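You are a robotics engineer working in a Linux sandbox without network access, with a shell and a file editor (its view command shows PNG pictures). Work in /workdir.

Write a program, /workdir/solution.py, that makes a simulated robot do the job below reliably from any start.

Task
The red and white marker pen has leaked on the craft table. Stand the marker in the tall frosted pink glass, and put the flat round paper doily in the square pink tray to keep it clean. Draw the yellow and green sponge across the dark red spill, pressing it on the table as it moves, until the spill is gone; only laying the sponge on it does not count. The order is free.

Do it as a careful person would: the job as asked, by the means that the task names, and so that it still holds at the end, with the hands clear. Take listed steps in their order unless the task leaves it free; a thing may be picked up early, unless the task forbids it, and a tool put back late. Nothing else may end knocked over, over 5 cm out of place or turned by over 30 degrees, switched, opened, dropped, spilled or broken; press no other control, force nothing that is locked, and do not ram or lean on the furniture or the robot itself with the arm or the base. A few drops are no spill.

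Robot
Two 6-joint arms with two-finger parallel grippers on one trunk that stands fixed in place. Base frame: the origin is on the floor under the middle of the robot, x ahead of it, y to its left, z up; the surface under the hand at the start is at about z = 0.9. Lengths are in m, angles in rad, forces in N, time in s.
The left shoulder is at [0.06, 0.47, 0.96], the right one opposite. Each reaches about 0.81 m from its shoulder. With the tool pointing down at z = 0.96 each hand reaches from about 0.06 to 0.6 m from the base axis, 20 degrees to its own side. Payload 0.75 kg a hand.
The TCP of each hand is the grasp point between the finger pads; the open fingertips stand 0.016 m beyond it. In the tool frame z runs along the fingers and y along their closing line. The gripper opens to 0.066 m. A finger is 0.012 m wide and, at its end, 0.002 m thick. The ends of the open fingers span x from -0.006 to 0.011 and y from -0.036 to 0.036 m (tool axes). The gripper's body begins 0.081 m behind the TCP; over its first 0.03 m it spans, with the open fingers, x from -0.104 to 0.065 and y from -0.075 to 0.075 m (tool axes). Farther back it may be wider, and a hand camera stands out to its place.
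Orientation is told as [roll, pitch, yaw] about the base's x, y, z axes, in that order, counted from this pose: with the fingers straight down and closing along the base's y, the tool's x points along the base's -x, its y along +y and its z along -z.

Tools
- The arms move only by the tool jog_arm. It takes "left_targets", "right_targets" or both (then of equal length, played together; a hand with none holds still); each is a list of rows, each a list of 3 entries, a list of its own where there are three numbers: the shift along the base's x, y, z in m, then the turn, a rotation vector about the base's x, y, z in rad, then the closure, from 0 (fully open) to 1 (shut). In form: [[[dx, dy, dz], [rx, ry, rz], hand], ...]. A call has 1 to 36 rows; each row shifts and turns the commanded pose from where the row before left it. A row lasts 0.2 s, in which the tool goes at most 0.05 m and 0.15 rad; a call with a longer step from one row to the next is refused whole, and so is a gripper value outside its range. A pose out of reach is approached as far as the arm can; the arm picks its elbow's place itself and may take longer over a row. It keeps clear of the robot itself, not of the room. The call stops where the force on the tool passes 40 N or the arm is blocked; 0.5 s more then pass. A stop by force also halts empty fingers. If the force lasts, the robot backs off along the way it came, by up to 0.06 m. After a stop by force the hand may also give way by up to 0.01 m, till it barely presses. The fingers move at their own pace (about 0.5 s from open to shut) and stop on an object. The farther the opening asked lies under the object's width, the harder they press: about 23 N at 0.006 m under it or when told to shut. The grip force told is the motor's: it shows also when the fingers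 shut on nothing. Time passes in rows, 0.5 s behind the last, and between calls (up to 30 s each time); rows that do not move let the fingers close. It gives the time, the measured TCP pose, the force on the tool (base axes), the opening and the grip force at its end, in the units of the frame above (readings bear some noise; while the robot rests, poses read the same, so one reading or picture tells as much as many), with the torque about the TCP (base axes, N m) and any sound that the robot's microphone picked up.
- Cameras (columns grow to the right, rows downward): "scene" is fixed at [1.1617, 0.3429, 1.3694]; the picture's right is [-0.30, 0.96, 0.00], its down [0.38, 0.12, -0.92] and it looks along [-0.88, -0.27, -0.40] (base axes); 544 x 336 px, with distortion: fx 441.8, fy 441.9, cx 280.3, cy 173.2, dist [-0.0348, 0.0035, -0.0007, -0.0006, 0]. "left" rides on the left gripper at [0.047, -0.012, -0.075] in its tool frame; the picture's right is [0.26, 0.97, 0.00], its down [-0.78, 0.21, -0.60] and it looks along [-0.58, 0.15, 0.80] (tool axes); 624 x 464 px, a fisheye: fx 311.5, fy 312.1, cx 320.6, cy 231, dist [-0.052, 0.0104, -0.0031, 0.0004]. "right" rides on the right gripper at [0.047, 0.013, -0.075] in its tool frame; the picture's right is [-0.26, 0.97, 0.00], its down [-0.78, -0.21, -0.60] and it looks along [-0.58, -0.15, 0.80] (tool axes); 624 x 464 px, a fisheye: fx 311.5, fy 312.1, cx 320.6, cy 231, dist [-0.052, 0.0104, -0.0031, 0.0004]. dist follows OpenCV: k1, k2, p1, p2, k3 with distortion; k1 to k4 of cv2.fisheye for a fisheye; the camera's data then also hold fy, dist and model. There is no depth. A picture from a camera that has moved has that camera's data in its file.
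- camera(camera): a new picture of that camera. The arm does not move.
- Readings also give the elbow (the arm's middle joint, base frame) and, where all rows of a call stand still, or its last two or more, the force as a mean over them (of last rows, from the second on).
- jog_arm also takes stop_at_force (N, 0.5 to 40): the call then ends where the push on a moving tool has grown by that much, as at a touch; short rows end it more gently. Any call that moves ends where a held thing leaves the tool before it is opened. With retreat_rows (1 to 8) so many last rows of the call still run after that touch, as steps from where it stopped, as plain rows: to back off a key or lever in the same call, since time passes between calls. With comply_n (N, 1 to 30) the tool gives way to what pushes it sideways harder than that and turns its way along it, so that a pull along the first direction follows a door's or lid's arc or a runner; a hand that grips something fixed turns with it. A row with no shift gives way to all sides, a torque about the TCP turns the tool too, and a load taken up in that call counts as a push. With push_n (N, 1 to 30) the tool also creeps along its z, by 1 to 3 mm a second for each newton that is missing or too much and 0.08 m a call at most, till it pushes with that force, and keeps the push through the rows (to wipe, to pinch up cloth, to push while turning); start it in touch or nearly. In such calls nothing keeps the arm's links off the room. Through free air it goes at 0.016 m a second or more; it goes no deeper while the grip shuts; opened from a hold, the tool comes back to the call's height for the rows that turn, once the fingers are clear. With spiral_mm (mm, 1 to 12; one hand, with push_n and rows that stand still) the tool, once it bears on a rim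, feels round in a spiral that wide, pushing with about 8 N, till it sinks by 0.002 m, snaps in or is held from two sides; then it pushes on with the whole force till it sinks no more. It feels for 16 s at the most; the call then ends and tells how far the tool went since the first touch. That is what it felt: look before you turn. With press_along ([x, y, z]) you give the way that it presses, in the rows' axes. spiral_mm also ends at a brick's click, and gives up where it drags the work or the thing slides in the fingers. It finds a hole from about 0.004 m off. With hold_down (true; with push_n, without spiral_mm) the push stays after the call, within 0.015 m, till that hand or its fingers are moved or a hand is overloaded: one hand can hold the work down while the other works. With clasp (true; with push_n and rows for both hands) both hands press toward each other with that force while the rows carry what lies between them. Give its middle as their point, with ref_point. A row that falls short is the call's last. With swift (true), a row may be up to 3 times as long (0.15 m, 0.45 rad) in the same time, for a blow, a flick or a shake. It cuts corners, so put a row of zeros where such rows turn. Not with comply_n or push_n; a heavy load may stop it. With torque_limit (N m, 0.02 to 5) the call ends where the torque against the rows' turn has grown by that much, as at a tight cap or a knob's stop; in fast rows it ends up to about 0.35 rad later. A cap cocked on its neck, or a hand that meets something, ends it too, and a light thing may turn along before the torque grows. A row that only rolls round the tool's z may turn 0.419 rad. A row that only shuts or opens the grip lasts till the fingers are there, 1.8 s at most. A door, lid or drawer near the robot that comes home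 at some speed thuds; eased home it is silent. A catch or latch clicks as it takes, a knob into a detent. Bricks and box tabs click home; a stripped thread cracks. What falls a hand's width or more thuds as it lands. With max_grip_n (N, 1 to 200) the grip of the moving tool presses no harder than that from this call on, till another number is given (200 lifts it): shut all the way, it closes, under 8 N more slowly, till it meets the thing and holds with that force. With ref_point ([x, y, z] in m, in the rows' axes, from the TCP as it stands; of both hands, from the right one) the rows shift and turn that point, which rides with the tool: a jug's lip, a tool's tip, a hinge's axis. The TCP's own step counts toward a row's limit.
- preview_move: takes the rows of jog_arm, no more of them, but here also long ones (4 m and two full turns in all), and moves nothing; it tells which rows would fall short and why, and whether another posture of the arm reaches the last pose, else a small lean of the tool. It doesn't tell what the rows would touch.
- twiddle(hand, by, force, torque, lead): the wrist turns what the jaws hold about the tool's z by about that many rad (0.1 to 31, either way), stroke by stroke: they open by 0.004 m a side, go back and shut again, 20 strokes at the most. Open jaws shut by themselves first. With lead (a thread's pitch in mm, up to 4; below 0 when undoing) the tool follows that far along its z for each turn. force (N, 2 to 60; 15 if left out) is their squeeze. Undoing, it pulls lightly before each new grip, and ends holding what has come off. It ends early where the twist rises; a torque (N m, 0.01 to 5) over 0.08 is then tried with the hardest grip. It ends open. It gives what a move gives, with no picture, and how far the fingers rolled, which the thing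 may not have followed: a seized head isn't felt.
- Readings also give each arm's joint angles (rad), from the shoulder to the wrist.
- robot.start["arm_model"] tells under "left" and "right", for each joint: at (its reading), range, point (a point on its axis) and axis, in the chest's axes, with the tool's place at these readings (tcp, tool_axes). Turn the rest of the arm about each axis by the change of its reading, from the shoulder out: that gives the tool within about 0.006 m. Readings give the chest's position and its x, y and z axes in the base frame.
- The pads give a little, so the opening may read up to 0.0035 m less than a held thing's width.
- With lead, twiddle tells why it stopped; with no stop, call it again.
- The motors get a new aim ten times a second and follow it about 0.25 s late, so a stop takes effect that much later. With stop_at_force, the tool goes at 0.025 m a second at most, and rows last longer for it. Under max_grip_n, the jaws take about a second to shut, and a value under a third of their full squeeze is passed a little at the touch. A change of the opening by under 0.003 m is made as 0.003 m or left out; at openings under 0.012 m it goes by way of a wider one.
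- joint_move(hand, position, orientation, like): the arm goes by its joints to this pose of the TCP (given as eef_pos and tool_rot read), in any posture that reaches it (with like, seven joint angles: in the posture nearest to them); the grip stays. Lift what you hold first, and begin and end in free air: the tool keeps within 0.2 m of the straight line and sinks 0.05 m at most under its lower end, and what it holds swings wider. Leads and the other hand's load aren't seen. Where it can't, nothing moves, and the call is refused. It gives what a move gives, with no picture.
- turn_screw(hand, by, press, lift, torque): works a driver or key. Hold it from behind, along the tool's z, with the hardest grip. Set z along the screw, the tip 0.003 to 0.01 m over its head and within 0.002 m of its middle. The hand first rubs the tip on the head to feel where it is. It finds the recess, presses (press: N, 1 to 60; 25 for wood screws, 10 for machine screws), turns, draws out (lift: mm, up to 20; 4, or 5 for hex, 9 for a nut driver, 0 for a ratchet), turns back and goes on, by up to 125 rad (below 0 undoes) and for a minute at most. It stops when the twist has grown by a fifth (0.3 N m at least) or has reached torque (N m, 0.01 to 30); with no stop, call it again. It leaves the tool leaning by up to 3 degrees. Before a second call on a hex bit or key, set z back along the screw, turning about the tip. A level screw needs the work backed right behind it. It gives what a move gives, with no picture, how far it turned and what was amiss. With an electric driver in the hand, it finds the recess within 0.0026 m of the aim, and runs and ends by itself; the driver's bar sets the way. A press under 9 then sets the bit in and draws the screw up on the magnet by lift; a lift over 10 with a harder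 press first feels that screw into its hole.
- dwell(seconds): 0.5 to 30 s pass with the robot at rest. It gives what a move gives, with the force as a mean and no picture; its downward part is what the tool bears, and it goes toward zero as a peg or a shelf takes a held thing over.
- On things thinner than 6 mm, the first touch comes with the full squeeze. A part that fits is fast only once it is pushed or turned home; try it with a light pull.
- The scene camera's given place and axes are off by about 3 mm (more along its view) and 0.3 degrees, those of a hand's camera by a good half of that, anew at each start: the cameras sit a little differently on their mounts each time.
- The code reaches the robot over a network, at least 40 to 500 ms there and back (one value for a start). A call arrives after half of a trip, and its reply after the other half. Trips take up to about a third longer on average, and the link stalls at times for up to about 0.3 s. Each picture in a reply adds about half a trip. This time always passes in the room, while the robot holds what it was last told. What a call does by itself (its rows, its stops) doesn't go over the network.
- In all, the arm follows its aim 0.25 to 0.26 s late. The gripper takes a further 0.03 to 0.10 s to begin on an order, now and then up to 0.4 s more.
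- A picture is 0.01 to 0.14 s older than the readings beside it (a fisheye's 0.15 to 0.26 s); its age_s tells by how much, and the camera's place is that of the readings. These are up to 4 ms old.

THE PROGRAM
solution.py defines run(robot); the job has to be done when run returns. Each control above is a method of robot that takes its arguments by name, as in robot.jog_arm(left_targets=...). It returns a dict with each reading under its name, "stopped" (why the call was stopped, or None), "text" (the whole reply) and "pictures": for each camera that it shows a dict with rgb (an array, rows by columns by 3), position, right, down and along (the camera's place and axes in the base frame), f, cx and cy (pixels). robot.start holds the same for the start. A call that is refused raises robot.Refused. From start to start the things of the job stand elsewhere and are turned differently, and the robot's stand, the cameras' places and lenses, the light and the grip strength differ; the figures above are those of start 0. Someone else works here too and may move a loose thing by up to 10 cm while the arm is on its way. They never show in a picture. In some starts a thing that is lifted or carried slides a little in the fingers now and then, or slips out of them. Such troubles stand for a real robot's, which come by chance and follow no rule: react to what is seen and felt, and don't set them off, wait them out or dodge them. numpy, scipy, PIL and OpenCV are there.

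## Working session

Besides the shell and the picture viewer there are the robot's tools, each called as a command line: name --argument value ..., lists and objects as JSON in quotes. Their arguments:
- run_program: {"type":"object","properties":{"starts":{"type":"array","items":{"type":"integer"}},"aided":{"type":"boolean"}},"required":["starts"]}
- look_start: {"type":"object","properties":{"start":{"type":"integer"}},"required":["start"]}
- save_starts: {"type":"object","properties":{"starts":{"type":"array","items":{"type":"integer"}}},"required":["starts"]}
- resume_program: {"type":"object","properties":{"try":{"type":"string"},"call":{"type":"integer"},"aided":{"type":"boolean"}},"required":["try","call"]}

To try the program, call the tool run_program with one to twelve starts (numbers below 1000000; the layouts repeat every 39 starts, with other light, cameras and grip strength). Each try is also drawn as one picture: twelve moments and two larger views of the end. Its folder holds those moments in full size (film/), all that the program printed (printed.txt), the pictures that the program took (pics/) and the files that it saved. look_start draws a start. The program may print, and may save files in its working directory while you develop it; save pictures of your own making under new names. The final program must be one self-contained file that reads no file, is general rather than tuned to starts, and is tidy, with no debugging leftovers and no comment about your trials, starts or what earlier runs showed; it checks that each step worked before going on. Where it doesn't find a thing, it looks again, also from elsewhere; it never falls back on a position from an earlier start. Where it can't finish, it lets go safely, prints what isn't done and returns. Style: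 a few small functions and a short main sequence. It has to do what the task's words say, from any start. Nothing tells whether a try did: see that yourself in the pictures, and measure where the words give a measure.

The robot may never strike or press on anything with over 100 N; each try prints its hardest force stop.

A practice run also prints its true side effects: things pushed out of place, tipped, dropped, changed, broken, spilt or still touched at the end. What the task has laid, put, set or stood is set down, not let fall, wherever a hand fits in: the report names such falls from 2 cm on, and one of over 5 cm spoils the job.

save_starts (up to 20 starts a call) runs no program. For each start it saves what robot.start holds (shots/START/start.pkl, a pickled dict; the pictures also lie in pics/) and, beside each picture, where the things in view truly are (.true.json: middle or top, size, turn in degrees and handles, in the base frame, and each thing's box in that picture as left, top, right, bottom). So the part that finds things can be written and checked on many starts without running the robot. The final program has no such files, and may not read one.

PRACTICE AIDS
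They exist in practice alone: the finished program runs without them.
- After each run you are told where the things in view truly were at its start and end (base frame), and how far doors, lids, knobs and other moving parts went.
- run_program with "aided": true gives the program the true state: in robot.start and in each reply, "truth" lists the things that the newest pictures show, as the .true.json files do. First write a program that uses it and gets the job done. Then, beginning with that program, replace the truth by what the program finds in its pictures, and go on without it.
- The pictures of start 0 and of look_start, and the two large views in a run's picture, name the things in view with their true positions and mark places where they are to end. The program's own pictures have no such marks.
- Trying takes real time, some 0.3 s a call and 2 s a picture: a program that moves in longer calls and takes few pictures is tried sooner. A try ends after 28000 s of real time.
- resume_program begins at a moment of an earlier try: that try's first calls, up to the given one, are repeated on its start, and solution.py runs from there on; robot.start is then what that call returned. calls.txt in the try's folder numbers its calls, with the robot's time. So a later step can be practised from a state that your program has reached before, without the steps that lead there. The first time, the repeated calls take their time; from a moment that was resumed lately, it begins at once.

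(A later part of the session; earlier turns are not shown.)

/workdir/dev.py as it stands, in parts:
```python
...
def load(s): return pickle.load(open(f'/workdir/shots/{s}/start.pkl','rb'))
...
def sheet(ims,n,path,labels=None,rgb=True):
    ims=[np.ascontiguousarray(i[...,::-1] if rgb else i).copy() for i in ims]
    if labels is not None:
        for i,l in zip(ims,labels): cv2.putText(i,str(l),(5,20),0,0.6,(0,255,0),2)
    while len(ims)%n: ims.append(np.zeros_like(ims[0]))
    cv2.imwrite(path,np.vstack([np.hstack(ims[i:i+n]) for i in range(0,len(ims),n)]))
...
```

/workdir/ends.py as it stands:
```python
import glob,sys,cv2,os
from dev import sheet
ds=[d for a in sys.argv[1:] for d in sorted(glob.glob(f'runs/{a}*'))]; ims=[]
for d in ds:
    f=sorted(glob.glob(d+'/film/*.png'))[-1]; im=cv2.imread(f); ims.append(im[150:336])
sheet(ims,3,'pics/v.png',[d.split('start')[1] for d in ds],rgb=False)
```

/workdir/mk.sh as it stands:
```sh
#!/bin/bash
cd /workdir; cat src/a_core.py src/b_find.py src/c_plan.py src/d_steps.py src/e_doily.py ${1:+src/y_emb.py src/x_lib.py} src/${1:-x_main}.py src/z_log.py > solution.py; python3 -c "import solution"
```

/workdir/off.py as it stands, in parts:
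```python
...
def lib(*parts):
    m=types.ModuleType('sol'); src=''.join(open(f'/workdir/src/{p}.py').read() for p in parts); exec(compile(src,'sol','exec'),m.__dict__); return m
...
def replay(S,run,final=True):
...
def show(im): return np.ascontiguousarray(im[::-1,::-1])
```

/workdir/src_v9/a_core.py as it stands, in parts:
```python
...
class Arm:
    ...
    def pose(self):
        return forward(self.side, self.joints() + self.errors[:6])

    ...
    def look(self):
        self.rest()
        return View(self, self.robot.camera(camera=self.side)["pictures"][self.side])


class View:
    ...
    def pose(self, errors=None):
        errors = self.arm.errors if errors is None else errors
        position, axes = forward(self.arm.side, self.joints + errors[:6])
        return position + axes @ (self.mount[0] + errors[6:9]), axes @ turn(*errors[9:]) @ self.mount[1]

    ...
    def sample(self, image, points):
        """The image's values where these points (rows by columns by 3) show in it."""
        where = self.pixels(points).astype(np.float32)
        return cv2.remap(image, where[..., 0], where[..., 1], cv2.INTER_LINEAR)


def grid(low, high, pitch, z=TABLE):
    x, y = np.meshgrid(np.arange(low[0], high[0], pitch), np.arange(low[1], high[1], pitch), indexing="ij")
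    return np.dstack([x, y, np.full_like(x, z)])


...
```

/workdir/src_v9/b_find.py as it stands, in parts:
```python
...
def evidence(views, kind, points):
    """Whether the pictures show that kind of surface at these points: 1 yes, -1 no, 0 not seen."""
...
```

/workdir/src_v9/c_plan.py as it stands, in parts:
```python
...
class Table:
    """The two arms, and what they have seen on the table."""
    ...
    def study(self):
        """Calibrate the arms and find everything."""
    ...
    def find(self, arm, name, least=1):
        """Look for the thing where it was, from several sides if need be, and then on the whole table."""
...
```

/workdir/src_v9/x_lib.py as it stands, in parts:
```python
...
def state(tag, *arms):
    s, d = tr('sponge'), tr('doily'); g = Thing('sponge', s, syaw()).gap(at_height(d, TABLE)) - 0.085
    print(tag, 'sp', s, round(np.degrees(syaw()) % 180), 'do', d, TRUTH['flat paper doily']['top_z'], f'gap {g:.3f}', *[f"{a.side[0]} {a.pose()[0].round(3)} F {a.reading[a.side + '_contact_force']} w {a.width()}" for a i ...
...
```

run_program --starts '[400,401,402,403,404,405,406,407,408,409,410,411]' --aided false

```text
start 400: the program ran to its end; ended at 460 s after 355 calls; force stops 0; side effects: none; picture: runs/060_start400/film.png
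truly, at the start (base frame, m): marker pen middle [0.385, -0.239, 0.909], turned 170.0 degrees; pink tumbler top [0.436, -0.428, 0.909], turned 110.0 degrees; flat paper doily middle [0.38, 0.1, 0.9], its own corners [[0.429, 0.17, 0.9], [0.31, 0.149, 0.9], [0.331, 0.03, 0.9], [0.45, 0.051, 0.9]], 100% lying open; doily tray middle [0.475, 0.279, 0.911], turned -139.0 degrees; sponge middle [0.301, -0.075, 0.916]; frosted glass middle [0.436, -0.428, 0.958], turned 110.0 degrees; hanging ribbon middle [0.582, -0.407, 0.921], its own corners [[0.481, -0.342, 0.9], [0.504, -0.312, 0.9], [0.532, -0.447, 0.9], [0.496, -0.438, 0.9]], 54% lying open
truly, at the end (base frame, m): marker pen middle [0.433, -0.428, 0.976], turned -70.0 degrees; pink tumbler top [0.436, -0.428, 0.909], turned 110.0 degrees; flat paper doily middle [0.483, 0.268, 0.904], its own corners [[0.481, 0.353, 0.904], [0.398, 0.266, 0.904], [0.485, 0.183, 0.904], [0.568, 0.27, 0.904]], 100% lying open; doily tray middle [0.487, 0.271, 0.911], turned -139.0 degrees; sponge middle [0.301, -0.08, 0.916]; frosted glass middle [0.436, -0.428, 0.958], turned 110.0 degrees; hanging ribbon middle [0.582, -0.407, 0.921], its own corners [[0.481, -0.342, 0.9], [0.504, -0.312, 0.9], [0.532, -0.447, 0.9], [0.496, -0.438, 0.9]], 54% lying open

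start 401: the program ran to its end; ended at 573 s after 356 calls; force stops 0; side effects: none; picture: runs/060_start401/film.png
truly, at the start (base frame, m): marker pen middle [0.331, -0.023, 0.909], turned 177.0 degrees; pink tumbler top [0.375, -0.216, 0.909], turned 150.0 degrees; flat paper doily middle [0.38, 0.299, 0.9], its own corners [[0.428, 0.369, 0.9], [0.31, 0.348, 0.9], [0.331, 0.229, 0.9], [0.449, 0.251, 0.9]], 100% lying open; doily tray middle [0.486, 0.439, 0.911], turned 42.0 degrees; sponge middle [0.325, 0.089, 0.916]; frosted glass middle [0.375, -0.216, 0.958], turned 150.0 degrees; hanging ribbon middle [0.582, -0.207, 0.921], its own corners [[0.48, -0.142, 0.9], [0.504, -0.112, 0.9], [0.532, -0.247, 0.9], [0.496, -0.238, 0.9]], 54% lying open
truly, at the end (base frame, m): marker pen middle [0.371, -0.219, 0.976], turned -26.0 degrees; pink tumbler top [0.375, -0.216, 0.909], turned 150.0 degrees; flat paper doily middle [0.477, 0.424, 0.904], its own corners [[0.463, 0.508, 0.904], [0.393, 0.411, 0.904], [0.491, 0.341, 0.904], [0.561, 0.438, 0.904]], 100% lying open; doily tray middle [0.479, 0.43, 0.911], turned 42.0 degrees; sponge middle [0.324, 0.087, 0.916]; frosted glass middle [0.375, -0.216, 0.958], turned 150.0 degrees

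start 402: the program ran to its end; ended at 452 s after 319 calls; force stops 0; side effects: none; picture: runs/060_start402/film.png
truly, at the start (base frame, m): marker pen middle [0.344, -0.135, 0.909], turned -147.0 degrees; pink tumbler top [0.426, -0.305, 0.909], turned 67.0 degrees; flat paper doily middle [0.43, 0.05, 0.9], its own corners [[0.479, 0.12, 0.9], [0.36, 0.099, 0.9], [0.381, -0.02, 0.9], [0.5, 0.001, 0.9]], 100% lying open; doily tray middle [0.422, 0.36, 0.911], turned 74.0 degrees; sponge middle [0.317, -0.021, 0.916]; frosted glass middle [0.426, -0.305, 0.958], turned 67.0 degrees
truly, at the end (base frame, m): marker pen middle [0.42, -0.309, 0.976], turned -40.0 degrees; pink tumbler top [0.426, -0.305, 0.909], turned 67.0 degrees; flat paper doily middle [0.42, 0.359, 0.904], its own corners [[0.405, 0.443, 0.904], [0.336, 0.345, 0.904], [0.434, 0.276, 0.904], [0.503, 0.374, 0.904]], 100% lying open; doily tray middle [0.422, 0.36, 0.911], turned 74.0 degrees; sponge middle [0.315, -0.022, 0.916]; frosted glass middle [0.426, -0.305, 0.958], turned 67.0 degrees

start 403: the program ran to its end; ended at 448 s after 330 calls; force stops 0; side effects: none; picture: runs/060_start403/film.png
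truly, at the start (base frame, m): marker pen middle [0.304, -0.221, 0.909], turned -88.0 degrees; pink tumbler top [0.452, -0.402, 0.909], turned -15.0 degrees; flat paper doily middle [0.43, 0.05, 0.9], its own corners [[0.479, 0.12, 0.9], [0.36, 0.099, 0.9], [0.381, -0.02, 0.9], [0.5, 0.001, 0.9]], 100% lying open; doily tray middle [0.438, 0.268, 0.911], turned -164.0 degrees; sponge middle [0.313, -0.079, 0.916]; frosted glass middle [0.452, -0.402, 0.958], turned -15.0 degrees
truly, at the end (base frame, m): marker pen middle [0.448, -0.398, 0.976], turned -43.0 degrees; pink tumbler top [0.452, -0.402, 0.909], turned -15.0 degrees; flat paper doily middle [0.426, 0.258, 0.904], its own corners [[0.431, 0.343, 0.904], [0.341, 0.263, 0.904], [0.421, 0.173, 0.904], [0.511, 0.253, 0.904]], 100% lying open; doily tray middle [0.423, 0.263, 0.911], turned -164.0 degrees; sponge middle [0.315, -0.077, 0.916]; frosted glass middle [0.452, -0.402, 0.958], turned -15.0 degrees

start 404: the program ran to its end; ended at 453 s after 310 calls; force stops 0; side effects: none; picture: runs/060_start404/film.png
truly, at the start (base frame, m): marker pen middle [0.471, -0.184, 0.909], turned 55.0 degrees; pink tumbler top [0.311, -0.403, 0.909], turned 78.0 degrees; flat paper doily middle [0.38, 0.1, 0.9], its own corners [[0.429, 0.17, 0.9], [0.31, 0.149, 0.9], [0.331, 0.03, 0.9], [0.45, 0.051, 0.9]], 100% lying open; doily tray middle [0.374, 0.317, 0.911], turned -60.0 degrees; sponge middle [0.268, -0.1, 0.916]; frosted glass middle [0.311, -0.403, 0.958], turned 78.0 degrees; hanging ribbon middle [0.582, -0.407, 0.921], its own corners [[0.481, -0.342, 0.9], [0.504, -0.312, 0.9], [0.532, -0.447, 0.9], [0.496, -0.438, 0.9]], 54% lying open
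truly, at the end (base frame, m): marker pen middle [0.31, -0.402, 0.976], turned -48.0 degrees; pink tumbler top [0.311, -0.403, 0.909], turned 78.0 degrees; flat paper doily middle [0.378, 0.331, 0.904], its own corners [[0.376, 0.416, 0.904], [0.293, 0.329, 0.904], [0.381, 0.246, 0.904], [0.463, 0.333, 0.904]], 100% lying open; doily tray middle [0.381, 0.334, 0.911], turned -60.0 degrees; sponge middle [0.285, -0.104, 0.916]; frosted glass middle [0.311, -0.403, 0.958], turned 78.0 degrees; hanging ribbon middle [0.582, -0.407, 0.921], its own corners [[0.481, -0.342, 0.9], [0.504, -0.312, 0.9], [0.532, -0.447, 0.9], [0.496, -0.438, 0.9]], 54% lying open

start 405: the program ran to its end; ended at 522 s after 367 calls; force stops 0; side effects: none; picture: runs/060_start405/film.png
truly, at the start (base frame, m): marker pen middle [0.422, -0.272, 0.909], turned 86.0 degrees; pink tumbler top [0.311, -0.332, 0.909], turned -175.0 degrees; flat paper doily middle [0.38, 0.1, 0.9], its own corners [[0.429, 0.17, 0.9], [0.31, 0.149, 0.9], [0.331, 0.03, 0.9], [0.45, 0.051, 0.9]], 100% lying open; doily tray middle [0.434, 0.305, 0.911], turned -166.0 degrees; sponge middle [0.334, -0.102, 0.916]; frosted glass middle [0.311, -0.332, 0.958], turned -175.0 degrees; hanging ribbon middle [0.582, -0.407, 0.921], its own corners [[0.481, -0.342, 0.9], [0.504, -0.312, 0.9], [0.532, -0.447, 0.9], [0.496, -0.438, 0.9]], 54% lying open
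truly, at the end (base frame, m): marker pen middle [0.311, -0.334, 0.976], turned -28.0 degrees; pink tumbler top [0.311, -0.332, 0.909], turned -175.0 degrees; flat paper doily middle [0.434, 0.317, 0.905], its own corners [[0.428, 0.402, 0.904], [0.349, 0.311, 0.907], [0.44, 0.233, 0.904], [0.519, 0.324, 0.904]], 100% lying open; doily tray middle [0.434, 0.323, 0.911], turned -166.0 degrees; sponge middle [0.331, -0.1, 0.916]; frosted glass middle [0.311, -0.332, 0.958], turned -175.0 degrees; hanging ribbon middle [0.582, -0.407, 0.921], its own corners [[0.481, -0.342, 0.9], [0.504, -0.312, 0.9], [0.532, -0.447, 0.9], [0.496, -0.438, 0.9]], 54% lying open

start 406: the program ran to its end; ended at 570 s after 420 calls; force stops 0; side effects: none; picture: runs/060_start406/film.png
truly, at the start (base frame, m): marker pen middle [0.506, -0.305, 0.909], turned 162.0 degrees; pink tumbler top [0.489, -0.531, 0.909], turned -163.0 degrees; flat paper doily middle [0.429, 0.0, 0.9], its own corners [[0.478, 0.069, 0.9], [0.36, 0.049, 0.9], [0.38, -0.07, 0.9], [0.499, -0.049, 0.9]], 100% lying open; doily tray middle [0.529, 0.151, 0.911], turned 32.0 degrees; sponge middle [0.337, -0.183, 0.916]; frosted glass middle [0.489, -0.531, 0.958], turned -163.0 degrees; hanging ribbon middle [0.632, -0.507, 0.921], its own corners [[0.53, -0.442, 0.9], [0.554, -0.412, 0.9], [0.582, -0.547, 0.9], [0.545, -0.538, 0.9]], 54% lying open
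truly, at the end (base frame, m): marker pen middle [0.482, -0.533, 0.976], turned -70.0 degrees; pink tumbler top [0.489, -0.531, 0.909], turned -163.0 degrees; flat paper doily middle [0.522, 0.151, 0.904], its own corners [[0.534, 0.235, 0.904], [0.438, 0.164, 0.904], [0.51, 0.067, 0.904], [0.606, 0.139, 0.904]], 100% lying open; doily tray middle [0.529, 0.152, 0.911], turned 31.0 degrees; sponge middle [0.34, -0.182, 0.916]; frosted glass middle [0.489, -0.531, 0.958], turned -163.0 degrees

start 407: the program ran to its end; ended at 365 s after 293 calls; force stops 0; side effects: none; picture: runs/060_start407/film.png
truly, at the start (base frame, m): marker pen middle [0.408, -0.319, 0.909], turned 143.0 degrees; pink tumbler top [0.298, -0.396, 0.909], turned 163.0 degrees; flat paper doily middle [0.38, 0.0, 0.9], its own corners [[0.429, 0.069, 0.9], [0.31, 0.049, 0.9], [0.331, -0.07, 0.9], [0.45, -0.049, 0.9]], 100% lying open; doily tray middle [0.509, 0.237, 0.911], turned 77.0 degrees; sponge middle [0.292, -0.164, 0.916]; frosted glass middle [0.298, -0.396, 0.958], turned 163.0 degrees; hanging ribbon middle [0.582, -0.507, 0.921], its own corners [[0.48, -0.442, 0.9], [0.504, -0.412, 0.9], [0.532, -0.547, 0.9], [0.495, -0.538, 0.9]], 54% lying open
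truly, at the end (base frame, m): marker pen middle [0.297, -0.395, 0.976], turned -37.0 degrees; pink tumbler top [0.298, -0.396, 0.909], turned 163.0 degrees; flat paper doily middle [0.504, 0.237, 0.905], its own corners [[0.504, 0.322, 0.904], [0.419, 0.236, 0.905], [0.504, 0.152, 0.906], [0.589, 0.237, 0.904]], 100% lying open; doily tray middle [0.509, 0.237, 0.911], turned 77.0 degrees; sponge middle [0.294, -0.162, 0.916]; frosted glass middle [0.298, -0.396, 0.958], turned 163.0 degrees; hanging ribbon middle [0.582, -0.507, 0.921], its own corners [[0.48, -0.442, 0.9], [0.504, -0.412, 0.9], [0.532, -0.547, 0.9], [0.495, -0.538, 0.9]], 54% lying open

start 408: the program ran to its end; ended at 568 s after 367 calls; force stops 0; side effects: none; picture: runs/060_start408/film.png
truly, at the start (base frame, m): marker pen middle [0.441, -0.152, 0.909], turned -176.0 degrees; pink tumbler top [0.388, -0.348, 0.909], turned 26.0 degrees; flat paper doily middle [0.38, 0.099, 0.9], its own corners [[0.429, 0.168, 0.9], [0.311, 0.149, 0.9], [0.331, 0.03, 0.9], [0.449, 0.05, 0.9]], 100% lying open; doily tray middle [0.352, 0.207, 0.911], turned 124.0 degrees; sponge middle [0.314, -0.131, 0.916]; frosted glass middle [0.388, -0.348, 0.958], turned 26.0 degrees; hanging ribbon middle [0.582, -0.407, 0.921], its own corners [[0.481, -0.342, 0.9], [0.504, -0.312, 0.9], [0.532, -0.447, 0.9], [0.496, -0.438, 0.9]], 54% lying open
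truly, at the end (base frame, m): marker pen middle [0.387, -0.349, 0.976], turned -39.0 degrees; pink tumbler top [0.388, -0.348, 0.909], turned 26.0 degrees; flat paper doily middle [0.356, 0.201, 0.904], its own corners [[0.38, 0.283, 0.904], [0.275, 0.225, 0.904], [0.332, 0.12, 0.904], [0.437, 0.177, 0.904]], 100% lying open; doily tray middle [0.355, 0.207, 0.911], turned 124.0 degrees; sponge middle [0.314, -0.125, 0.916]; frosted glass middle [0.388, -0.348, 0.958], turned 26.0 degrees; hanging ribbon middle [0.582, -0.407, 0.921], its own corners [[0.481, -0.342, 0.9], [0.504, -0.312, 0.9], [0.532, -0.447, 0.9], [0.496, -0.438, 0.9]], 54% lying open

start 409: the program ran to its end; ended at 572 s after 389 calls; force stops 0; side effects: none; picture: runs/060_start409/film.png
truly, at the start (base frame, m): marker pen middle [0.461, -0.363, 0.909], turned 31.0 degrees; pink tumbler top [0.348, -0.347, 0.909], turned -115.0 degrees; flat paper doily middle [0.43, 0.05, 0.9], its own corners [[0.479, 0.12, 0.9], [0.36, 0.099, 0.9], [0.381, -0.02, 0.9], [0.5, 0.001, 0.9]], 100% lying open; doily tray middle [0.533, 0.328, 0.911], turned -163.0 degrees; sponge middle [0.382, -0.181, 0.916]; frosted glass middle [0.348, -0.347, 0.958], turned -115.0 degrees; hanging ribbon middle [0.632, -0.457, 0.921], its own corners [[0.531, -0.392, 0.9], [0.554, -0.362, 0.9], [0.582, -0.497, 0.9], [0.546, -0.488, 0.9]], 54% lying open
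truly, at the end (base frame, m): marker pen middle [0.349, -0.346, 0.976], turned -41.0 degrees; pink tumbler top [0.348, -0.347, 0.909], turned -115.0 degrees; flat paper doily middle [0.526, 0.318, 0.905], its own corners [[0.513, 0.402, 0.904], [0.442, 0.306, 0.907], [0.539, 0.234, 0.905], [0.61, 0.331, 0.904]], 100% lying open; doily tray middle [0.527, 0.324, 0.911], turned -163.0 degrees; sponge middle [0.388, -0.177, 0.916]; frosted glass middle [0.348, -0.347, 0.958], turned -115.0 degrees; hanging ribbon middle [0.632, -0.457, 0.921], its own corners [[0.531, -0.392, 0.9], [0.554, -0.362, 0.9], [0.582, -0.497, 0.9], [0.546, -0.488, 0.9]], 54% lying open
Could not stand the marker in the glass: the marker does not hold still in the fingers

start 410: the program ran to its end; ended at 546 s after 384 calls; force stops 0; side effects: none; picture: runs/060_start410/film.png
truly, at the start (base frame, m): marker pen middle [0.347, -0.327, 0.909], turned -160.0 degrees; pink tumbler top [0.349, -0.431, 0.909], turned -85.0 degrees; flat paper doily middle [0.38, -0.001, 0.9], its own corners [[0.429, 0.069, 0.9], [0.31, 0.048, 0.9], [0.331, -0.07, 0.9], [0.449, -0.05, 0.9]], 100% lying open; doily tray middle [0.372, 0.114, 0.911], turned 53.0 degrees; sponge middle [0.275, -0.206, 0.916]; frosted glass middle [0.349, -0.431, 0.958], turned -85.0 degrees
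truly, at the end (base frame, m): marker pen middle [0.345, -0.433, 0.976], turned -50.0 degrees; pink tumbler top [0.349, -0.431, 0.909], turned -85.0 degrees; flat paper doily middle [0.367, 0.113, 0.904], its own corners [[0.401, 0.19, 0.904], [0.29, 0.146, 0.905], [0.334, 0.035, 0.904], [0.445, 0.079, 0.904]], 100% lying open; doily tray middle [0.37, 0.115, 0.911], turned 55.0 degrees; sponge middle [0.276, -0.203, 0.916]; frosted glass middle [0.349, -0.431, 0.958], turned -85.0 degrees; hanging ribbon middle [0.582, -0.507, 0.921], its own corners [[0.48, -0.442, 0.9], [0.504, -0.412, 0.9], [0.532, -0.547, 0.9], [0.495, -0.538, 0.9]], 54% lying open

start 411: the program ran to its end; ended at 512 s after 382 calls; force stops 0; side effects: none; picture: runs/060_start411/film.png
truly, at the start (base frame, m): marker pen middle [0.302, -0.25, 0.909], turned 151.0 degrees; pink tumbler top [0.418, -0.267, 0.909], turned 66.0 degrees; flat paper doily middle [0.38, 0.099, 0.9], its own corners [[0.428, 0.169, 0.9], [0.31, 0.148, 0.9], [0.332, 0.03, 0.9], [0.45, 0.051, 0.9]], 100% lying open; doily tray middle [0.355, 0.183, 0.911], turned 15.0 degrees; sponge middle [0.271, -0.085, 0.916]; frosted glass middle [0.418, -0.267, 0.958], turned 66.0 degrees; hanging ribbon middle [0.582, -0.407, 0.921], its own corners [[0.48, -0.342, 0.9], [0.504, -0.312, 0.9], [0.532, -0.447, 0.9], [0.495, -0.438, 0.9]], 54% lying open
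truly, at the end (base frame, m): marker pen middle [0.414, -0.271, 0.976], turned -38.0 degrees; pink tumbler top [0.418, -0.267, 0.909], turned 66.0 degrees; flat paper doily middle [0.348, 0.177, 0.904], its own corners [[0.378, 0.256, 0.904], [0.269, 0.207, 0.905], [0.318, 0.097, 0.905], [0.428, 0.147, 0.904]], 100% lying open; doily tray middle [0.351, 0.181, 0.911], turned 15.0 degrees; sponge middle [0.271, -0.088, 0.916]; frosted glass middle [0.418, -0.267, 0.958], turned 66.0 degrees; hanging ribbon middle [0.582, -0.407, 0.921], its own corners [[0.48, -0.342, 0.9], [0.504, -0.312, 0.9], [0.532, -0.447, 0.9], [0.495, -0.438, 0.9]], 54% lying open
```

```bash
cd /workdir; sed -i 's/im\[150:336\]/cv2.resize(im[90:],None,fx=0.85,fy=0.85,interpolation=cv2.INTER_AREA)/' ends.py; python3 ends.py 060
```

```text
(no output)
```

View /workdir/pics/v.png

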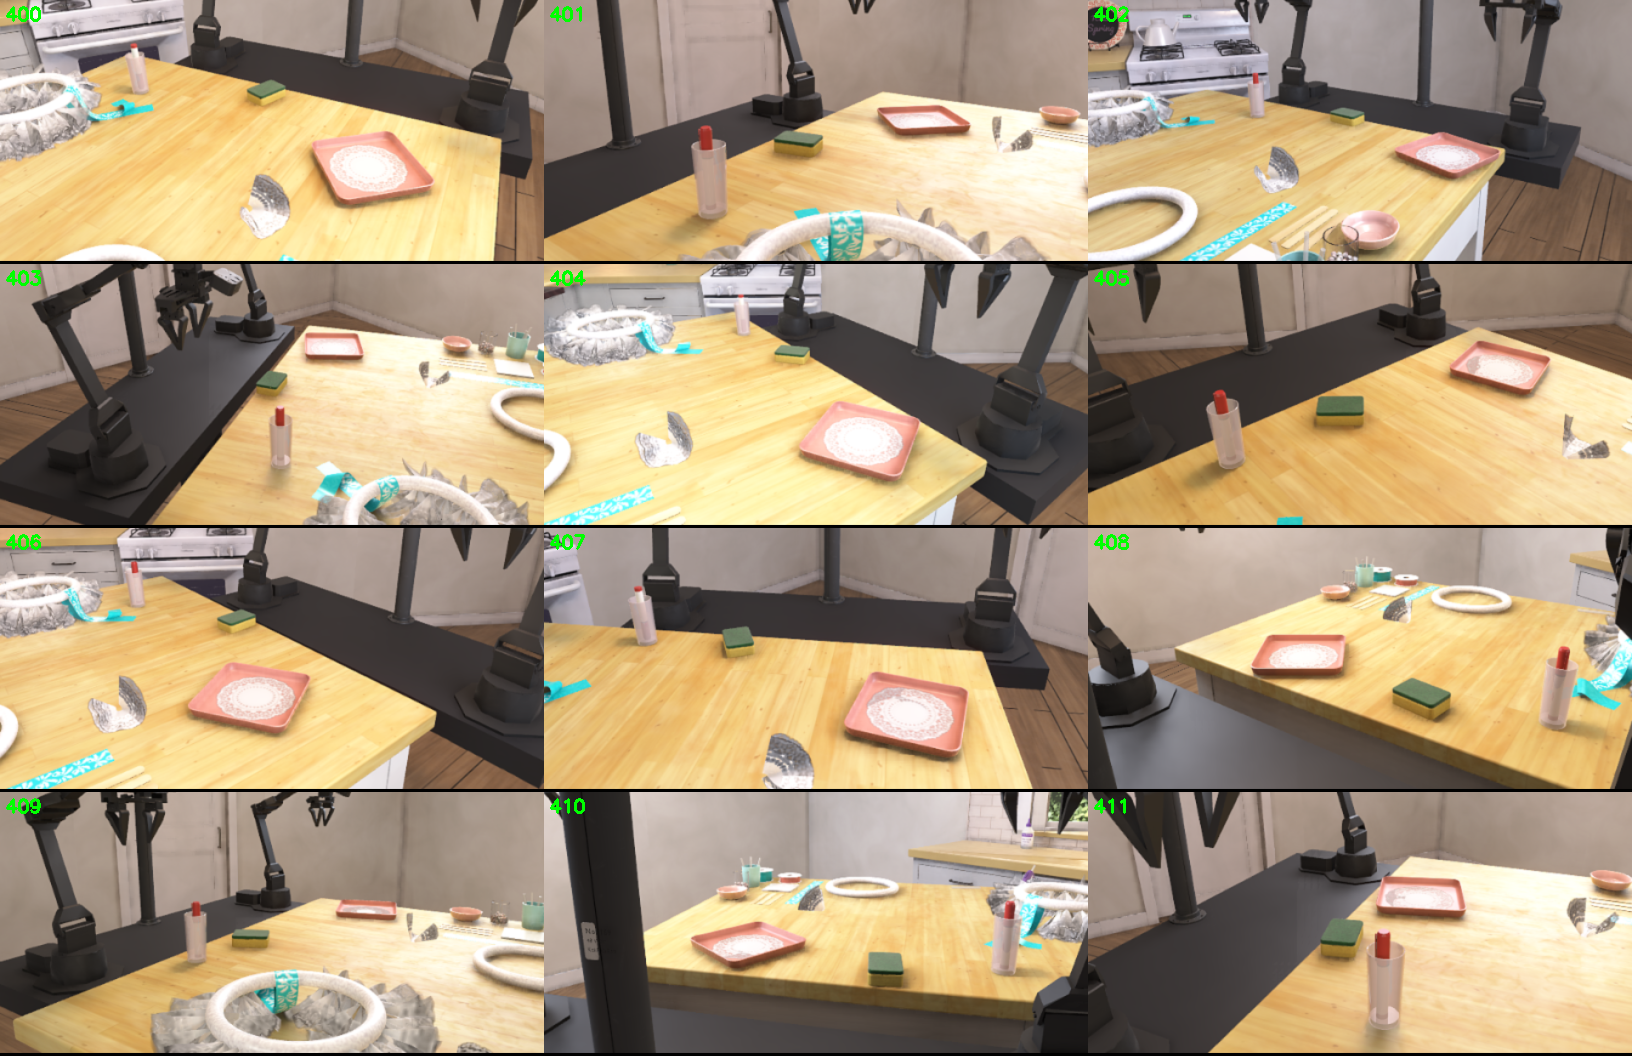

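run_program --starts '[412,413,414,415,416,417,418,419,420,421,422,423]' --aided false

```text
start 412: the program ran to its end; ended at 574 s after 370 calls; force stops 0; side effects: none; picture: runs/061_start412/film.png
truly, at the start (base frame, m): marker pen middle [0.5, -0.227, 0.909], turned 42.0 degrees; pink tumbler top [0.39, -0.337, 0.909], turned -123.0 degrees; flat paper doily middle [0.43, 0.05, 0.9], its own corners [[0.479, 0.119, 0.9], [0.36, 0.099, 0.9], [0.381, -0.02, 0.9], [0.5, 0.001, 0.9]], 100% lying open; doily tray middle [0.395, 0.335, 0.911], turned -8.0 degrees; sponge middle [0.303, -0.229, 0.916]; frosted glass middle [0.39, -0.337, 0.958], turned -123.0 degrees; hanging ribbon middle [0.632, -0.457, 0.921], its own corners [[0.53, -0.392, 0.9], [0.554, -0.362, 0.9], [0.582, -0.497, 0.9], [0.545, -0.488, 0.9]], 54% lying open
truly, at the end (base frame, m): marker pen middle [0.384, -0.342, 0.976], turned 95.0 degrees; pink tumbler top [0.39, -0.337, 0.909], turned -123.0 degrees; flat paper doily middle [0.397, 0.33, 0.904], its own corners [[0.393, 0.414, 0.904], [0.312, 0.326, 0.904], [0.401, 0.245, 0.904], [0.482, 0.334, 0.904]], 100% lying open; doily tray middle [0.395, 0.335, 0.911], turned -8.0 degrees; sponge middle [0.314, -0.224, 0.916]; frosted glass middle [0.39, -0.337, 0.958], turned -123.0 degrees

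start 413: the program ran to its end; ended at 448 s after 286 calls; force stops 0; side effects: none; picture: runs/061_start413/film.png
truly, at the start (base frame, m): marker pen middle [0.395, -0.332, 0.909], turned -131.0 degrees; pink tumbler top [0.254, -0.414, 0.909], turned -89.0 degrees; flat paper doily middle [0.38, 0.0, 0.9], its own corners [[0.429, 0.069, 0.9], [0.31, 0.049, 0.9], [0.331, -0.07, 0.9], [0.45, -0.049, 0.9]], 100% lying open; doily tray middle [0.356, 0.194, 0.911], turned 7.0 degrees; sponge middle [0.307, -0.139, 0.916]; frosted glass middle [0.254, -0.414, 0.958], turned -89.0 degrees; hanging ribbon middle [0.582, -0.507, 0.921], its own corners [[0.48, -0.442, 0.9], [0.504, -0.412, 0.9], [0.532, -0.547, 0.9], [0.495, -0.538, 0.9]], 54% lying open
truly, at the end (base frame, m): marker pen middle [0.256, -0.414, 0.976], turned 55.0 degrees; pink tumbler top [0.254, -0.414, 0.909], turned -89.0 degrees; flat paper doily middle [0.353, 0.194, 0.904], its own corners [[0.378, 0.275, 0.904], [0.272, 0.219, 0.904], [0.327, 0.112, 0.904], [0.434, 0.168, 0.904]], 100% lying open; doily tray middle [0.356, 0.194, 0.911], turned 7.0 degrees; sponge middle [0.307, -0.139, 0.916]; frosted glass middle [0.254, -0.414, 0.958], turned -89.0 degrees; hanging ribbon middle [0.582, -0.507, 0.921], its own corners [[0.48, -0.442, 0.9], [0.504, -0.412, 0.9], [0.532, -0.547, 0.9], [0.495, -0.538, 0.9]], 54% lying open

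start 414: the program ran to its end; ended at 584 s after 415 calls; force stops 0; side effects: none; picture: runs/061_start414/film.png
truly, at the start (base frame, m): marker pen middle [0.4, -0.256, 0.909], turned -4.0 degrees; pink tumbler top [0.361, -0.371, 0.909], turned 31.0 degrees; flat paper doily middle [0.38, -0.001, 0.9], its own corners [[0.428, 0.069, 0.9], [0.31, 0.046, 0.9], [0.333, -0.072, 0.9], [0.451, -0.049, 0.9]], 100% lying open; doily tray middle [0.478, 0.135, 0.911], turned -8.0 degrees; sponge middle [0.337, -0.145, 0.916]; frosted glass middle [0.361, -0.371, 0.958], turned 31.0 degrees; hanging ribbon middle [0.582, -0.507, 0.921], its own corners [[0.48, -0.442, 0.9], [0.504, -0.412, 0.9], [0.532, -0.547, 0.9], [0.495, -0.538, 0.9]], 54% lying open; bead dish middle [0.79, 0.34, 0.917], turned 180.0 degrees
truly, at the end (base frame, m): marker pen middle [0.362, -0.371, 0.976], turned -58.0 degrees; pink tumbler top [0.361, -0.371, 0.909], turned 31.0 degrees; flat paper doily middle [0.461, 0.131, 0.904], its own corners [[0.479, 0.214, 0.904], [0.378, 0.148, 0.904], [0.444, 0.048, 0.904], [0.544, 0.113, 0.904]], 100% lying open; doily tray middle [0.46, 0.13, 0.911], turned -8.0 degrees; sponge middle [0.338, -0.148, 0.916]; frosted glass middle [0.361, -0.371, 0.958], turned 31.0 degrees; hanging ribbon middle [0.582, -0.507, 0.921], its own corners [[0.48, -0.442, 0.9], [0.504, -0.412, 0.9], [0.532, -0.547, 0.9], [0.495, -0.538, 0.9]], 54% lying open
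Could not stand the marker in the glass: the right arm stopped in row 1 (right hand): the held thing left the tool; the commanded pose is now the measured one

start 415: the program ran to its end; ended at 427 s after 294 calls; force stops 0; side effects: none; picture: runs/061_start415/film.png
truly, at the start (base frame, m): marker pen middle [0.47, -0.225, 0.909], turned 17.0 degrees; pink tumbler top [0.273, -0.321, 0.909], turned -174.0 degrees; flat paper doily middle [0.38, 0.1, 0.9], its own corners [[0.429, 0.17, 0.9], [0.31, 0.149, 0.9], [0.331, 0.03, 0.9], [0.45, 0.051, 0.9]], 100% lying open; doily tray middle [0.499, 0.343, 0.911], turned -117.0 degrees; sponge middle [0.288, -0.044, 0.916]; frosted glass middle [0.273, -0.321, 0.958], turned -174.0 degrees; hanging ribbon middle [0.582, -0.407, 0.921], its own corners [[0.481, -0.342, 0.9], [0.504, -0.312, 0.9], [0.532, -0.447, 0.9], [0.496, -0.438, 0.9]], 54% lying open
truly, at the end (base frame, m): marker pen middle [0.27, -0.323, 0.976], turned -25.0 degrees; pink tumbler top [0.273, -0.321, 0.909], turned -174.0 degrees; flat paper doily middle [0.496, 0.341, 0.904], its own corners [[0.483, 0.425, 0.904], [0.412, 0.328, 0.904], [0.508, 0.257, 0.904], [0.58, 0.353, 0.904]], 100% lying open; doily tray middle [0.496, 0.34, 0.911], turned -117.0 degrees; sponge middle [0.287, -0.051, 0.916]; frosted glass middle [0.273, -0.321, 0.958], turned -174.0 degrees; hanging ribbon middle [0.582, -0.407, 0.921], its own corners [[0.481, -0.342, 0.9], [0.504, -0.312, 0.9], [0.532, -0.447, 0.9], [0.496, -0.438, 0.9]], 54% lying open

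start 416: the program ran to its end; ended at 339 s after 263 calls; force stops 0; side effects: none; picture: runs/061_start416/film.png
truly, at the start (base frame, m): marker pen middle [0.44, -0.294, 0.909], turned -148.0 degrees; pink tumbler top [0.276, -0.32, 0.909], turned -42.0 degrees; flat paper doily middle [0.38, 0.05, 0.9], its own corners [[0.429, 0.119, 0.9], [0.31, 0.099, 0.9], [0.331, -0.02, 0.9], [0.45, 0.001, 0.9]], 100% lying open; doily tray middle [0.5, 0.237, 0.911], turned -36.0 degrees; sponge middle [0.288, -0.128, 0.916]; frosted glass middle [0.276, -0.32, 0.958], turned -42.0 degrees; hanging ribbon middle [0.582, -0.457, 0.921], its own corners [[0.48, -0.392, 0.9], [0.504, -0.362, 0.9], [0.532, -0.497, 0.9], [0.495, -0.488, 0.9]], 54% lying open; bead dish middle [0.79, 0.39, 0.917], turned 180.0 degrees
truly, at the end (base frame, m): marker pen middle [0.277, -0.321, 0.976], turned -16.0 degrees; pink tumbler top [0.276, -0.32, 0.909], turned -42.0 degrees; flat paper doily middle [0.487, 0.228, 0.904], its own corners [[0.488, 0.313, 0.904], [0.402, 0.228, 0.905], [0.486, 0.143, 0.904], [0.572, 0.227, 0.904]], 100% lying open; doily tray middle [0.478, 0.227, 0.911], turned -36.0 degrees; sponge middle [0.289, -0.13, 0.916]; frosted glass middle [0.276, -0.32, 0.958], turned -42.0 degrees; hanging ribbon middle [0.582, -0.457, 0.921], its own corners [[0.48, -0.392, 0.9], [0.504, -0.362, 0.9], [0.532, -0.497, 0.9], [0.495, -0.488, 0.9]], 54% lying open

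start 417: the program ran to its end; ended at 371 s after 259 calls; force stops 0; side effects: none; picture: runs/061_start417/film.png
truly, at the start (base frame, m): marker pen middle [0.507, -0.227, 0.909], turned -170.0 degrees; pink tumbler top [0.414, -0.471, 0.909], turned 150.0 degrees; flat paper doily middle [0.38, 0.05, 0.9], its own corners [[0.429, 0.119, 0.9], [0.31, 0.099, 0.9], [0.331, -0.02, 0.9], [0.45, 0.001, 0.9]], 100% lying open; doily tray middle [0.439, 0.259, 0.911], turned 76.0 degrees; sponge middle [0.288, -0.173, 0.916]; frosted glass middle [0.414, -0.471, 0.958], turned 150.0 degrees; hanging ribbon middle [0.582, -0.457, 0.921], its own corners [[0.48, -0.392, 0.9], [0.504, -0.362, 0.9], [0.532, -0.497, 0.9], [0.495, -0.488, 0.9]], 54% lying open
truly, at the end (base frame, m): marker pen middle [0.409, -0.473, 0.976], turned -63.0 degrees; pink tumbler top [0.414, -0.471, 0.909], turned 150.0 degrees; flat paper doily middle [0.434, 0.255, 0.905], its own corners [[0.438, 0.34, 0.904], [0.349, 0.26, 0.904], [0.43, 0.171, 0.907], [0.519, 0.251, 0.904]], 100% lying open; doily tray middle [0.439, 0.259, 0.911], turned 76.0 degrees; sponge middle [0.289, -0.17, 0.916]; frosted glass middle [0.414, -0.471, 0.958], turned 150.0 degrees; hanging ribbon middle [0.582, -0.457, 0.921], its own corners [[0.48, -0.392, 0.9], [0.504, -0.362, 0.9], [0.532, -0.497, 0.9], [0.495, -0.488, 0.9]], 54% lying open

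start 418: the program ran to its end; ended at 535 s after 423 calls; force stops 0; side effects: none; picture: runs/061_start418/film.png
truly, at the start (base frame, m): marker pen middle [0.352, 0.013, 0.909], turned 127.0 degrees; pink tumbler top [0.364, -0.227, 0.909], turned -168.0 degrees; flat paper doily middle [0.38, 0.3, 0.9], its own corners [[0.428, 0.37, 0.9], [0.31, 0.348, 0.9], [0.332, 0.23, 0.9], [0.45, 0.251, 0.9]], 100% lying open; doily tray middle [0.412, 0.425, 0.911], turned 162.0 degrees; sponge middle [0.304, 0.162, 0.916]; frosted glass middle [0.364, -0.227, 0.958], turned -168.0 degrees; hanging ribbon middle [0.582, -0.207, 0.921], its own corners [[0.48, -0.142, 0.9], [0.504, -0.112, 0.9], [0.532, -0.247, 0.9], [0.496, -0.238, 0.9]], 54% lying open; pinched doily middle [0.712, 0.341, 0.917], its own corners [[0.684, 0.369, 0.951], [0.755, 0.372, 0.906], [0.765, 0.361, 0.913], [0.672, 0.371, 0.942]], 31% lying open
truly, at the end (base frame, m): marker pen middle [0.364, -0.224, 0.976], turned -38.0 degrees; pink tumbler top [0.364, -0.227, 0.909], turned -168.0 degrees; flat paper doily middle [0.411, 0.42, 0.904], its own corners [[0.391, 0.502, 0.904], [0.329, 0.399, 0.905], [0.431, 0.337, 0.904], [0.494, 0.44, 0.904]], 100% lying open; doily tray middle [0.412, 0.425, 0.911], turned 162.0 degrees; sponge middle [0.304, 0.166, 0.916]; frosted glass middle [0.364, -0.227, 0.958], turned -168.0 degrees
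Could not stand the marker in the glass: the right arm stopped in row 3 (right hand): the held thing left the tool; the commanded pose is now the measured one

start 419: the program ran to its end; ended at 389 s after 287 calls; force stops 0; side effects: none; picture: runs/061_start419/film.png
truly, at the start (base frame, m): marker pen middle [0.436, -0.182, 0.909], turned 92.0 degrees; pink tumbler top [0.361, -0.31, 0.909], turned 33.0 degrees; flat paper doily middle [0.43, 0.05, 0.9], its own corners [[0.479, 0.119, 0.9], [0.36, 0.099, 0.9], [0.381, -0.02, 0.9], [0.5, 0.001, 0.9]], 100% lying open; doily tray middle [0.455, 0.311, 0.911], turned 24.0 degrees; sponge middle [0.323, -0.159, 0.916]; frosted glass middle [0.361, -0.31, 0.958], turned 33.0 degrees
truly, at the end (base frame, m): marker pen middle [0.358, -0.315, 0.976], turned -28.0 degrees; pink tumbler top [0.361, -0.31, 0.909], turned 33.0 degrees; flat paper doily middle [0.442, 0.305, 0.904], its own corners [[0.438, 0.39, 0.904], [0.357, 0.301, 0.904], [0.447, 0.221, 0.904], [0.527, 0.31, 0.904]], 100% lying open; doily tray middle [0.446, 0.305, 0.911], turned 24.0 degrees; sponge middle [0.329, -0.16, 0.916]; frosted glass middle [0.361, -0.31, 0.958], turned 33.0 degrees
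Could not stand the marker in the glass: the right arm stopped in row 4 (right hand): the held thing left the tool; the commanded pose is now the measured one

start 420: the program ran to its end; ended at 416 s after 272 calls; force stops 0; side effects: none; picture: runs/061_start420/film.png
truly, at the start (base frame, m): marker pen middle [0.555, -0.201, 0.909], turned 18.0 degrees; pink tumbler top [0.365, -0.378, 0.909], turned 123.0 degrees; flat paper doily middle [0.431, 0.049, 0.9], its own corners [[0.479, 0.119, 0.9], [0.361, 0.098, 0.9], [0.382, -0.02, 0.9], [0.5, 0.001, 0.9]], 100% lying open; doily tray middle [0.44, 0.136, 0.911], turned 56.0 degrees; sponge middle [0.389, -0.08, 0.916]; frosted glass middle [0.365, -0.378, 0.958], turned 123.0 degrees
truly, at the end (base frame, m): marker pen middle [0.36, -0.378, 0.976], turned -47.0 degrees; pink tumbler top [0.365, -0.378, 0.909], turned 123.0 degrees; flat paper doily middle [0.431, 0.049, 0.9], its own corners [[0.479, 0.119, 0.9], [0.361, 0.098, 0.9], [0.382, -0.02, 0.9], [0.5, 0.001, 0.9]], 100% lying open; doily tray middle [0.44, 0.136, 0.911], turned 56.0 degrees; sponge middle [0.386, -0.084, 0.916]; frosted glass middle [0.365, -0.378, 0.958], turned 123.0 degrees
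Could not put the doily in the tray: there is no free place for the tray
Could not put the doily in the tray: there is no free place for the tray
Could not put the doily in the tray: there is no free place for the tray
Could not put the doily in the tray: there is no free place for the tray
NOT DONE: put the doily in the tray

start 421: the program ran to its end; ended at 635 s after 433 calls; force stops 0; side effects: none; picture: runs/061_start421/film.png
truly, at the start (base frame, m): marker pen middle [0.461, -0.366, 0.909], turned 79.0 degrees; pink tumbler top [0.316, -0.433, 0.909], turned 166.0 degrees; flat paper doily middle [0.43, 0.049, 0.9], its own corners [[0.48, 0.118, 0.9], [0.361, 0.098, 0.9], [0.381, -0.02, 0.9], [0.499, 0.0, 0.9]], 100% lying open; doily tray middle [0.43, 0.144, 0.911], turned -12.0 degrees; sponge middle [0.336, -0.12, 0.916]; frosted glass middle [0.316, -0.433, 0.958], turned 166.0 degrees
truly, at the end (base frame, m): marker pen middle [0.313, -0.434, 0.976], turned -45.0 degrees; pink tumbler top [0.316, -0.433, 0.909], turned 166.0 degrees; flat paper doily middle [0.412, 0.138, 0.904], its own corners [[0.435, 0.219, 0.904], [0.33, 0.161, 0.904], [0.388, 0.056, 0.904], [0.493, 0.114, 0.904]], 100% lying open; doily tray middle [0.412, 0.138, 0.911], turned -12.0 degrees; sponge middle [0.336, -0.12, 0.916]; frosted glass middle [0.316, -0.433, 0.958], turned 166.0 degrees; hanging ribbon middle [0.632, -0.457, 0.921], its own corners [[0.53, -0.392, 0.9], [0.554, -0.362, 0.9], [0.582, -0.497, 0.9], [0.545, -0.488, 0.9]], 54% lying open

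start 422: the program ran to its end; ended at 504 s after 359 calls; force stops 0; side effects: none; picture: runs/061_start422/film.png
truly, at the start (base frame, m): marker pen middle [0.291, -0.246, 0.909], turned 13.0 degrees; pink tumbler top [0.359, -0.354, 0.909], turned 177.0 degrees; flat paper doily middle [0.38, 0.1, 0.9], its own corners [[0.429, 0.17, 0.9], [0.31, 0.148, 0.9], [0.332, 0.029, 0.9], [0.451, 0.051, 0.9]], 100% lying open; doily tray middle [0.367, 0.275, 0.911], turned -102.0 degrees; sponge middle [0.351, -0.04, 0.916]; frosted glass middle [0.359, -0.354, 0.958], turned 177.0 degrees; hanging ribbon middle [0.582, -0.407, 0.921], its own corners [[0.481, -0.342, 0.9], [0.504, -0.312, 0.9], [0.532, -0.447, 0.9], [0.496, -0.438, 0.9]], 54% lying open
truly, at the end (base frame, m): marker pen middle [0.358, -0.353, 0.976], turned -51.0 degrees; pink tumbler top [0.359, -0.354, 0.909], turned 177.0 degrees; flat paper doily middle [0.37, 0.27, 0.904], its own corners [[0.382, 0.354, 0.904], [0.286, 0.281, 0.904], [0.359, 0.186, 0.904], [0.454, 0.258, 0.904]], 100% lying open; doily tray middle [0.369, 0.274, 0.911], turned -103.0 degrees; sponge middle [0.355, -0.036, 0.916]; frosted glass middle [0.359, -0.354, 0.958], turned 177.0 degrees; hanging ribbon middle [0.582, -0.407, 0.921], its own corners [[0.481, -0.342, 0.9], [0.504, -0.312, 0.9], [0.532, -0.447, 0.9], [0.496, -0.438, 0.9]], 54% lying open

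start 423: the program ran to its end; ended at 360 s after 253 calls; force stops 0; side effects: none; picture: runs/061_start423/film.png
truly, at the start (base frame, m): marker pen middle [0.423, -0.239, 0.909], turned 126.0 degrees; pink tumbler top [0.273, -0.447, 0.909], turned 126.0 degrees; flat paper doily middle [0.38, 0.05, 0.9], its own corners [[0.429, 0.119, 0.9], [0.31, 0.099, 0.9], [0.331, -0.02, 0.9], [0.45, 0.001, 0.9]], 100% lying open; doily tray middle [0.399, 0.296, 0.911], turned 179.0 degrees; sponge middle [0.275, -0.211, 0.916]; frosted glass middle [0.273, -0.447, 0.958], turned 126.0 degrees; hanging ribbon middle [0.582, -0.457, 0.921], its own corners [[0.48, -0.392, 0.9], [0.504, -0.362, 0.9], [0.532, -0.497, 0.9], [0.495, -0.488, 0.9]], 54% lying open
truly, at the end (base frame, m): marker pen middle [0.28, -0.449, 0.976], turned 55.0 degrees; pink tumbler top [0.273, -0.447, 0.909], turned 126.0 degrees; flat paper doily middle [0.398, 0.291, 0.904], its own corners [[0.401, 0.376, 0.904], [0.313, 0.295, 0.904], [0.394, 0.206, 0.904], [0.483, 0.288, 0.904]], 100% lying open; doily tray middle [0.399, 0.296, 0.911], turned 179.0 degrees; sponge middle [0.285, -0.211, 0.916]; frosted glass middle [0.273, -0.447, 0.958], turned 126.0 degrees; hanging ribbon middle [0.582, -0.457, 0.921], its own corners [[0.48, -0.392, 0.9], [0.504, -0.362, 0.9], [0.532, -0.497, 0.9], [0.495, -0.488, 0.9]], 54% lying open
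```

```bash
cd /workdir; cat > src/x_e19.py <<'E'


def run(robot):
    table = Table(robot)
    table.study()
    table.find(table.left, "doily"); table.find(table.left, "tray"); table.left.look()
    np.savez('state.npz', clutter=table.clutter, edge=table.edge, spill=table.spill)
E
./mk.sh x_e19
```

```text
(no output)
```

run_program --starts '[420]' --aided true

```text
start 420: the program ran to its end; ended at 122 s after 64 calls; force stops 0; side effects: none; picture: runs/062_start420/film.png
truly, at the start (base frame, m): marker pen middle [0.555, -0.201, 0.909], turned 18.0 degrees; pink tumbler top [0.365, -0.378, 0.909], turned 123.0 degrees; flat paper doily middle [0.431, 0.049, 0.9], its own corners [[0.479, 0.119, 0.9], [0.361, 0.098, 0.9], [0.382, -0.02, 0.9], [0.5, 0.001, 0.9]], 100% lying open; doily tray middle [0.44, 0.136, 0.911], turned 56.0 degrees; sponge middle [0.389, -0.08, 0.916]; frosted glass middle [0.365, -0.378, 0.958], turned 123.0 degrees
truly, at the end (base frame, m): marker pen middle [0.555, -0.201, 0.909], turned 18.0 degrees; pink tumbler top [0.365, -0.378, 0.909], turned 123.0 degrees; flat paper doily middle [0.431, 0.049, 0.9], its own corners [[0.479, 0.119, 0.9], [0.361, 0.098, 0.9], [0.382, -0.02, 0.9], [0.5, 0.001, 0.9]], 100% lying open; doily tray middle [0.44, 0.136, 0.911], turned 56.0 degrees; sponge middle [0.389, -0.08, 0.916]; frosted glass middle [0.365, -0.378, 0.958], turned 123.0 degrees; pinched doily middle [0.762, 0.091, 0.917], its own corners [[0.734, 0.119, 0.951], [0.805, 0.122, 0.906], [0.815, 0.111, 0.913], [0.722, 0.121, 0.942]], 31% lying open
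```

```bash
cd /workdir; cat runs/062_start420/moves.txt | grep "#"; cat > t.py <<'E'
from off import *
S=lib('a_core','b_find')
run='062_start420'; arms,views=replay(S,run); st=np.load(f'runs/{run}/state.npz'); print(st['edge'], views[-1].things)
pts=S.grid((0.2,-0.75),(0.85,0.75),0.0015)
num=0;den=1e-6
for v in views[:16]:
    s=v.pose()[0]-pts; w=v.sample(v.free,pts)*np.clip(s[...,2]/np.linalg.norm(s,axis=2),0,1)**3; num=num+w[...,None]*v.sample(v.rgb,pts); den=den+w
im=(num/den[...,None]).astype(np.uint8); im2=np.dstack([(S.evidence(views[:16],'wood',pts)+1)*127]*3).astype(np.uint8)
for p in st['clutter']: cv2.circle(im2,(int((p[1]+0.75)/0.0015),int((p[0]-0.2)/0.0015)),1,(255,0,0),-1)
sheet([show(im),show(im2)],1,'pics/v.png',['',''])
E
python3 t.py
```

```text
   # fit doily 1 0.13 fit 0.42 [0.437 0.05 ] 0 true [0.431, 0.049, 0.9]  
   # fit tray 1 0.13 fit 0.72 [0.445 0.134] -33 true [0.44, 0.136, 0.911] 56.0 0
0.28000000000000014 {'marker': ('marker', array([ 0.5592, -0.2008,  0.9   ]), np.float64(0.360407346410204)), 'sponge': ('sponge', array([ 0.3939, -0.0811,  0.9   ]), np.float64(-0.17879632679489774)), 'tray': ('tray', array([0.4447, 0.1342, 0.9   ]), np.float64(-0.5827963267948966)), 'glass': ('glass', array([ 0.37  , -0.3796,  0.9   ]), np.float64(0.0)), 'doily': ('doily', array([0.4365, 0.0496, 0.9   ]), np.float64(0.0))}
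```

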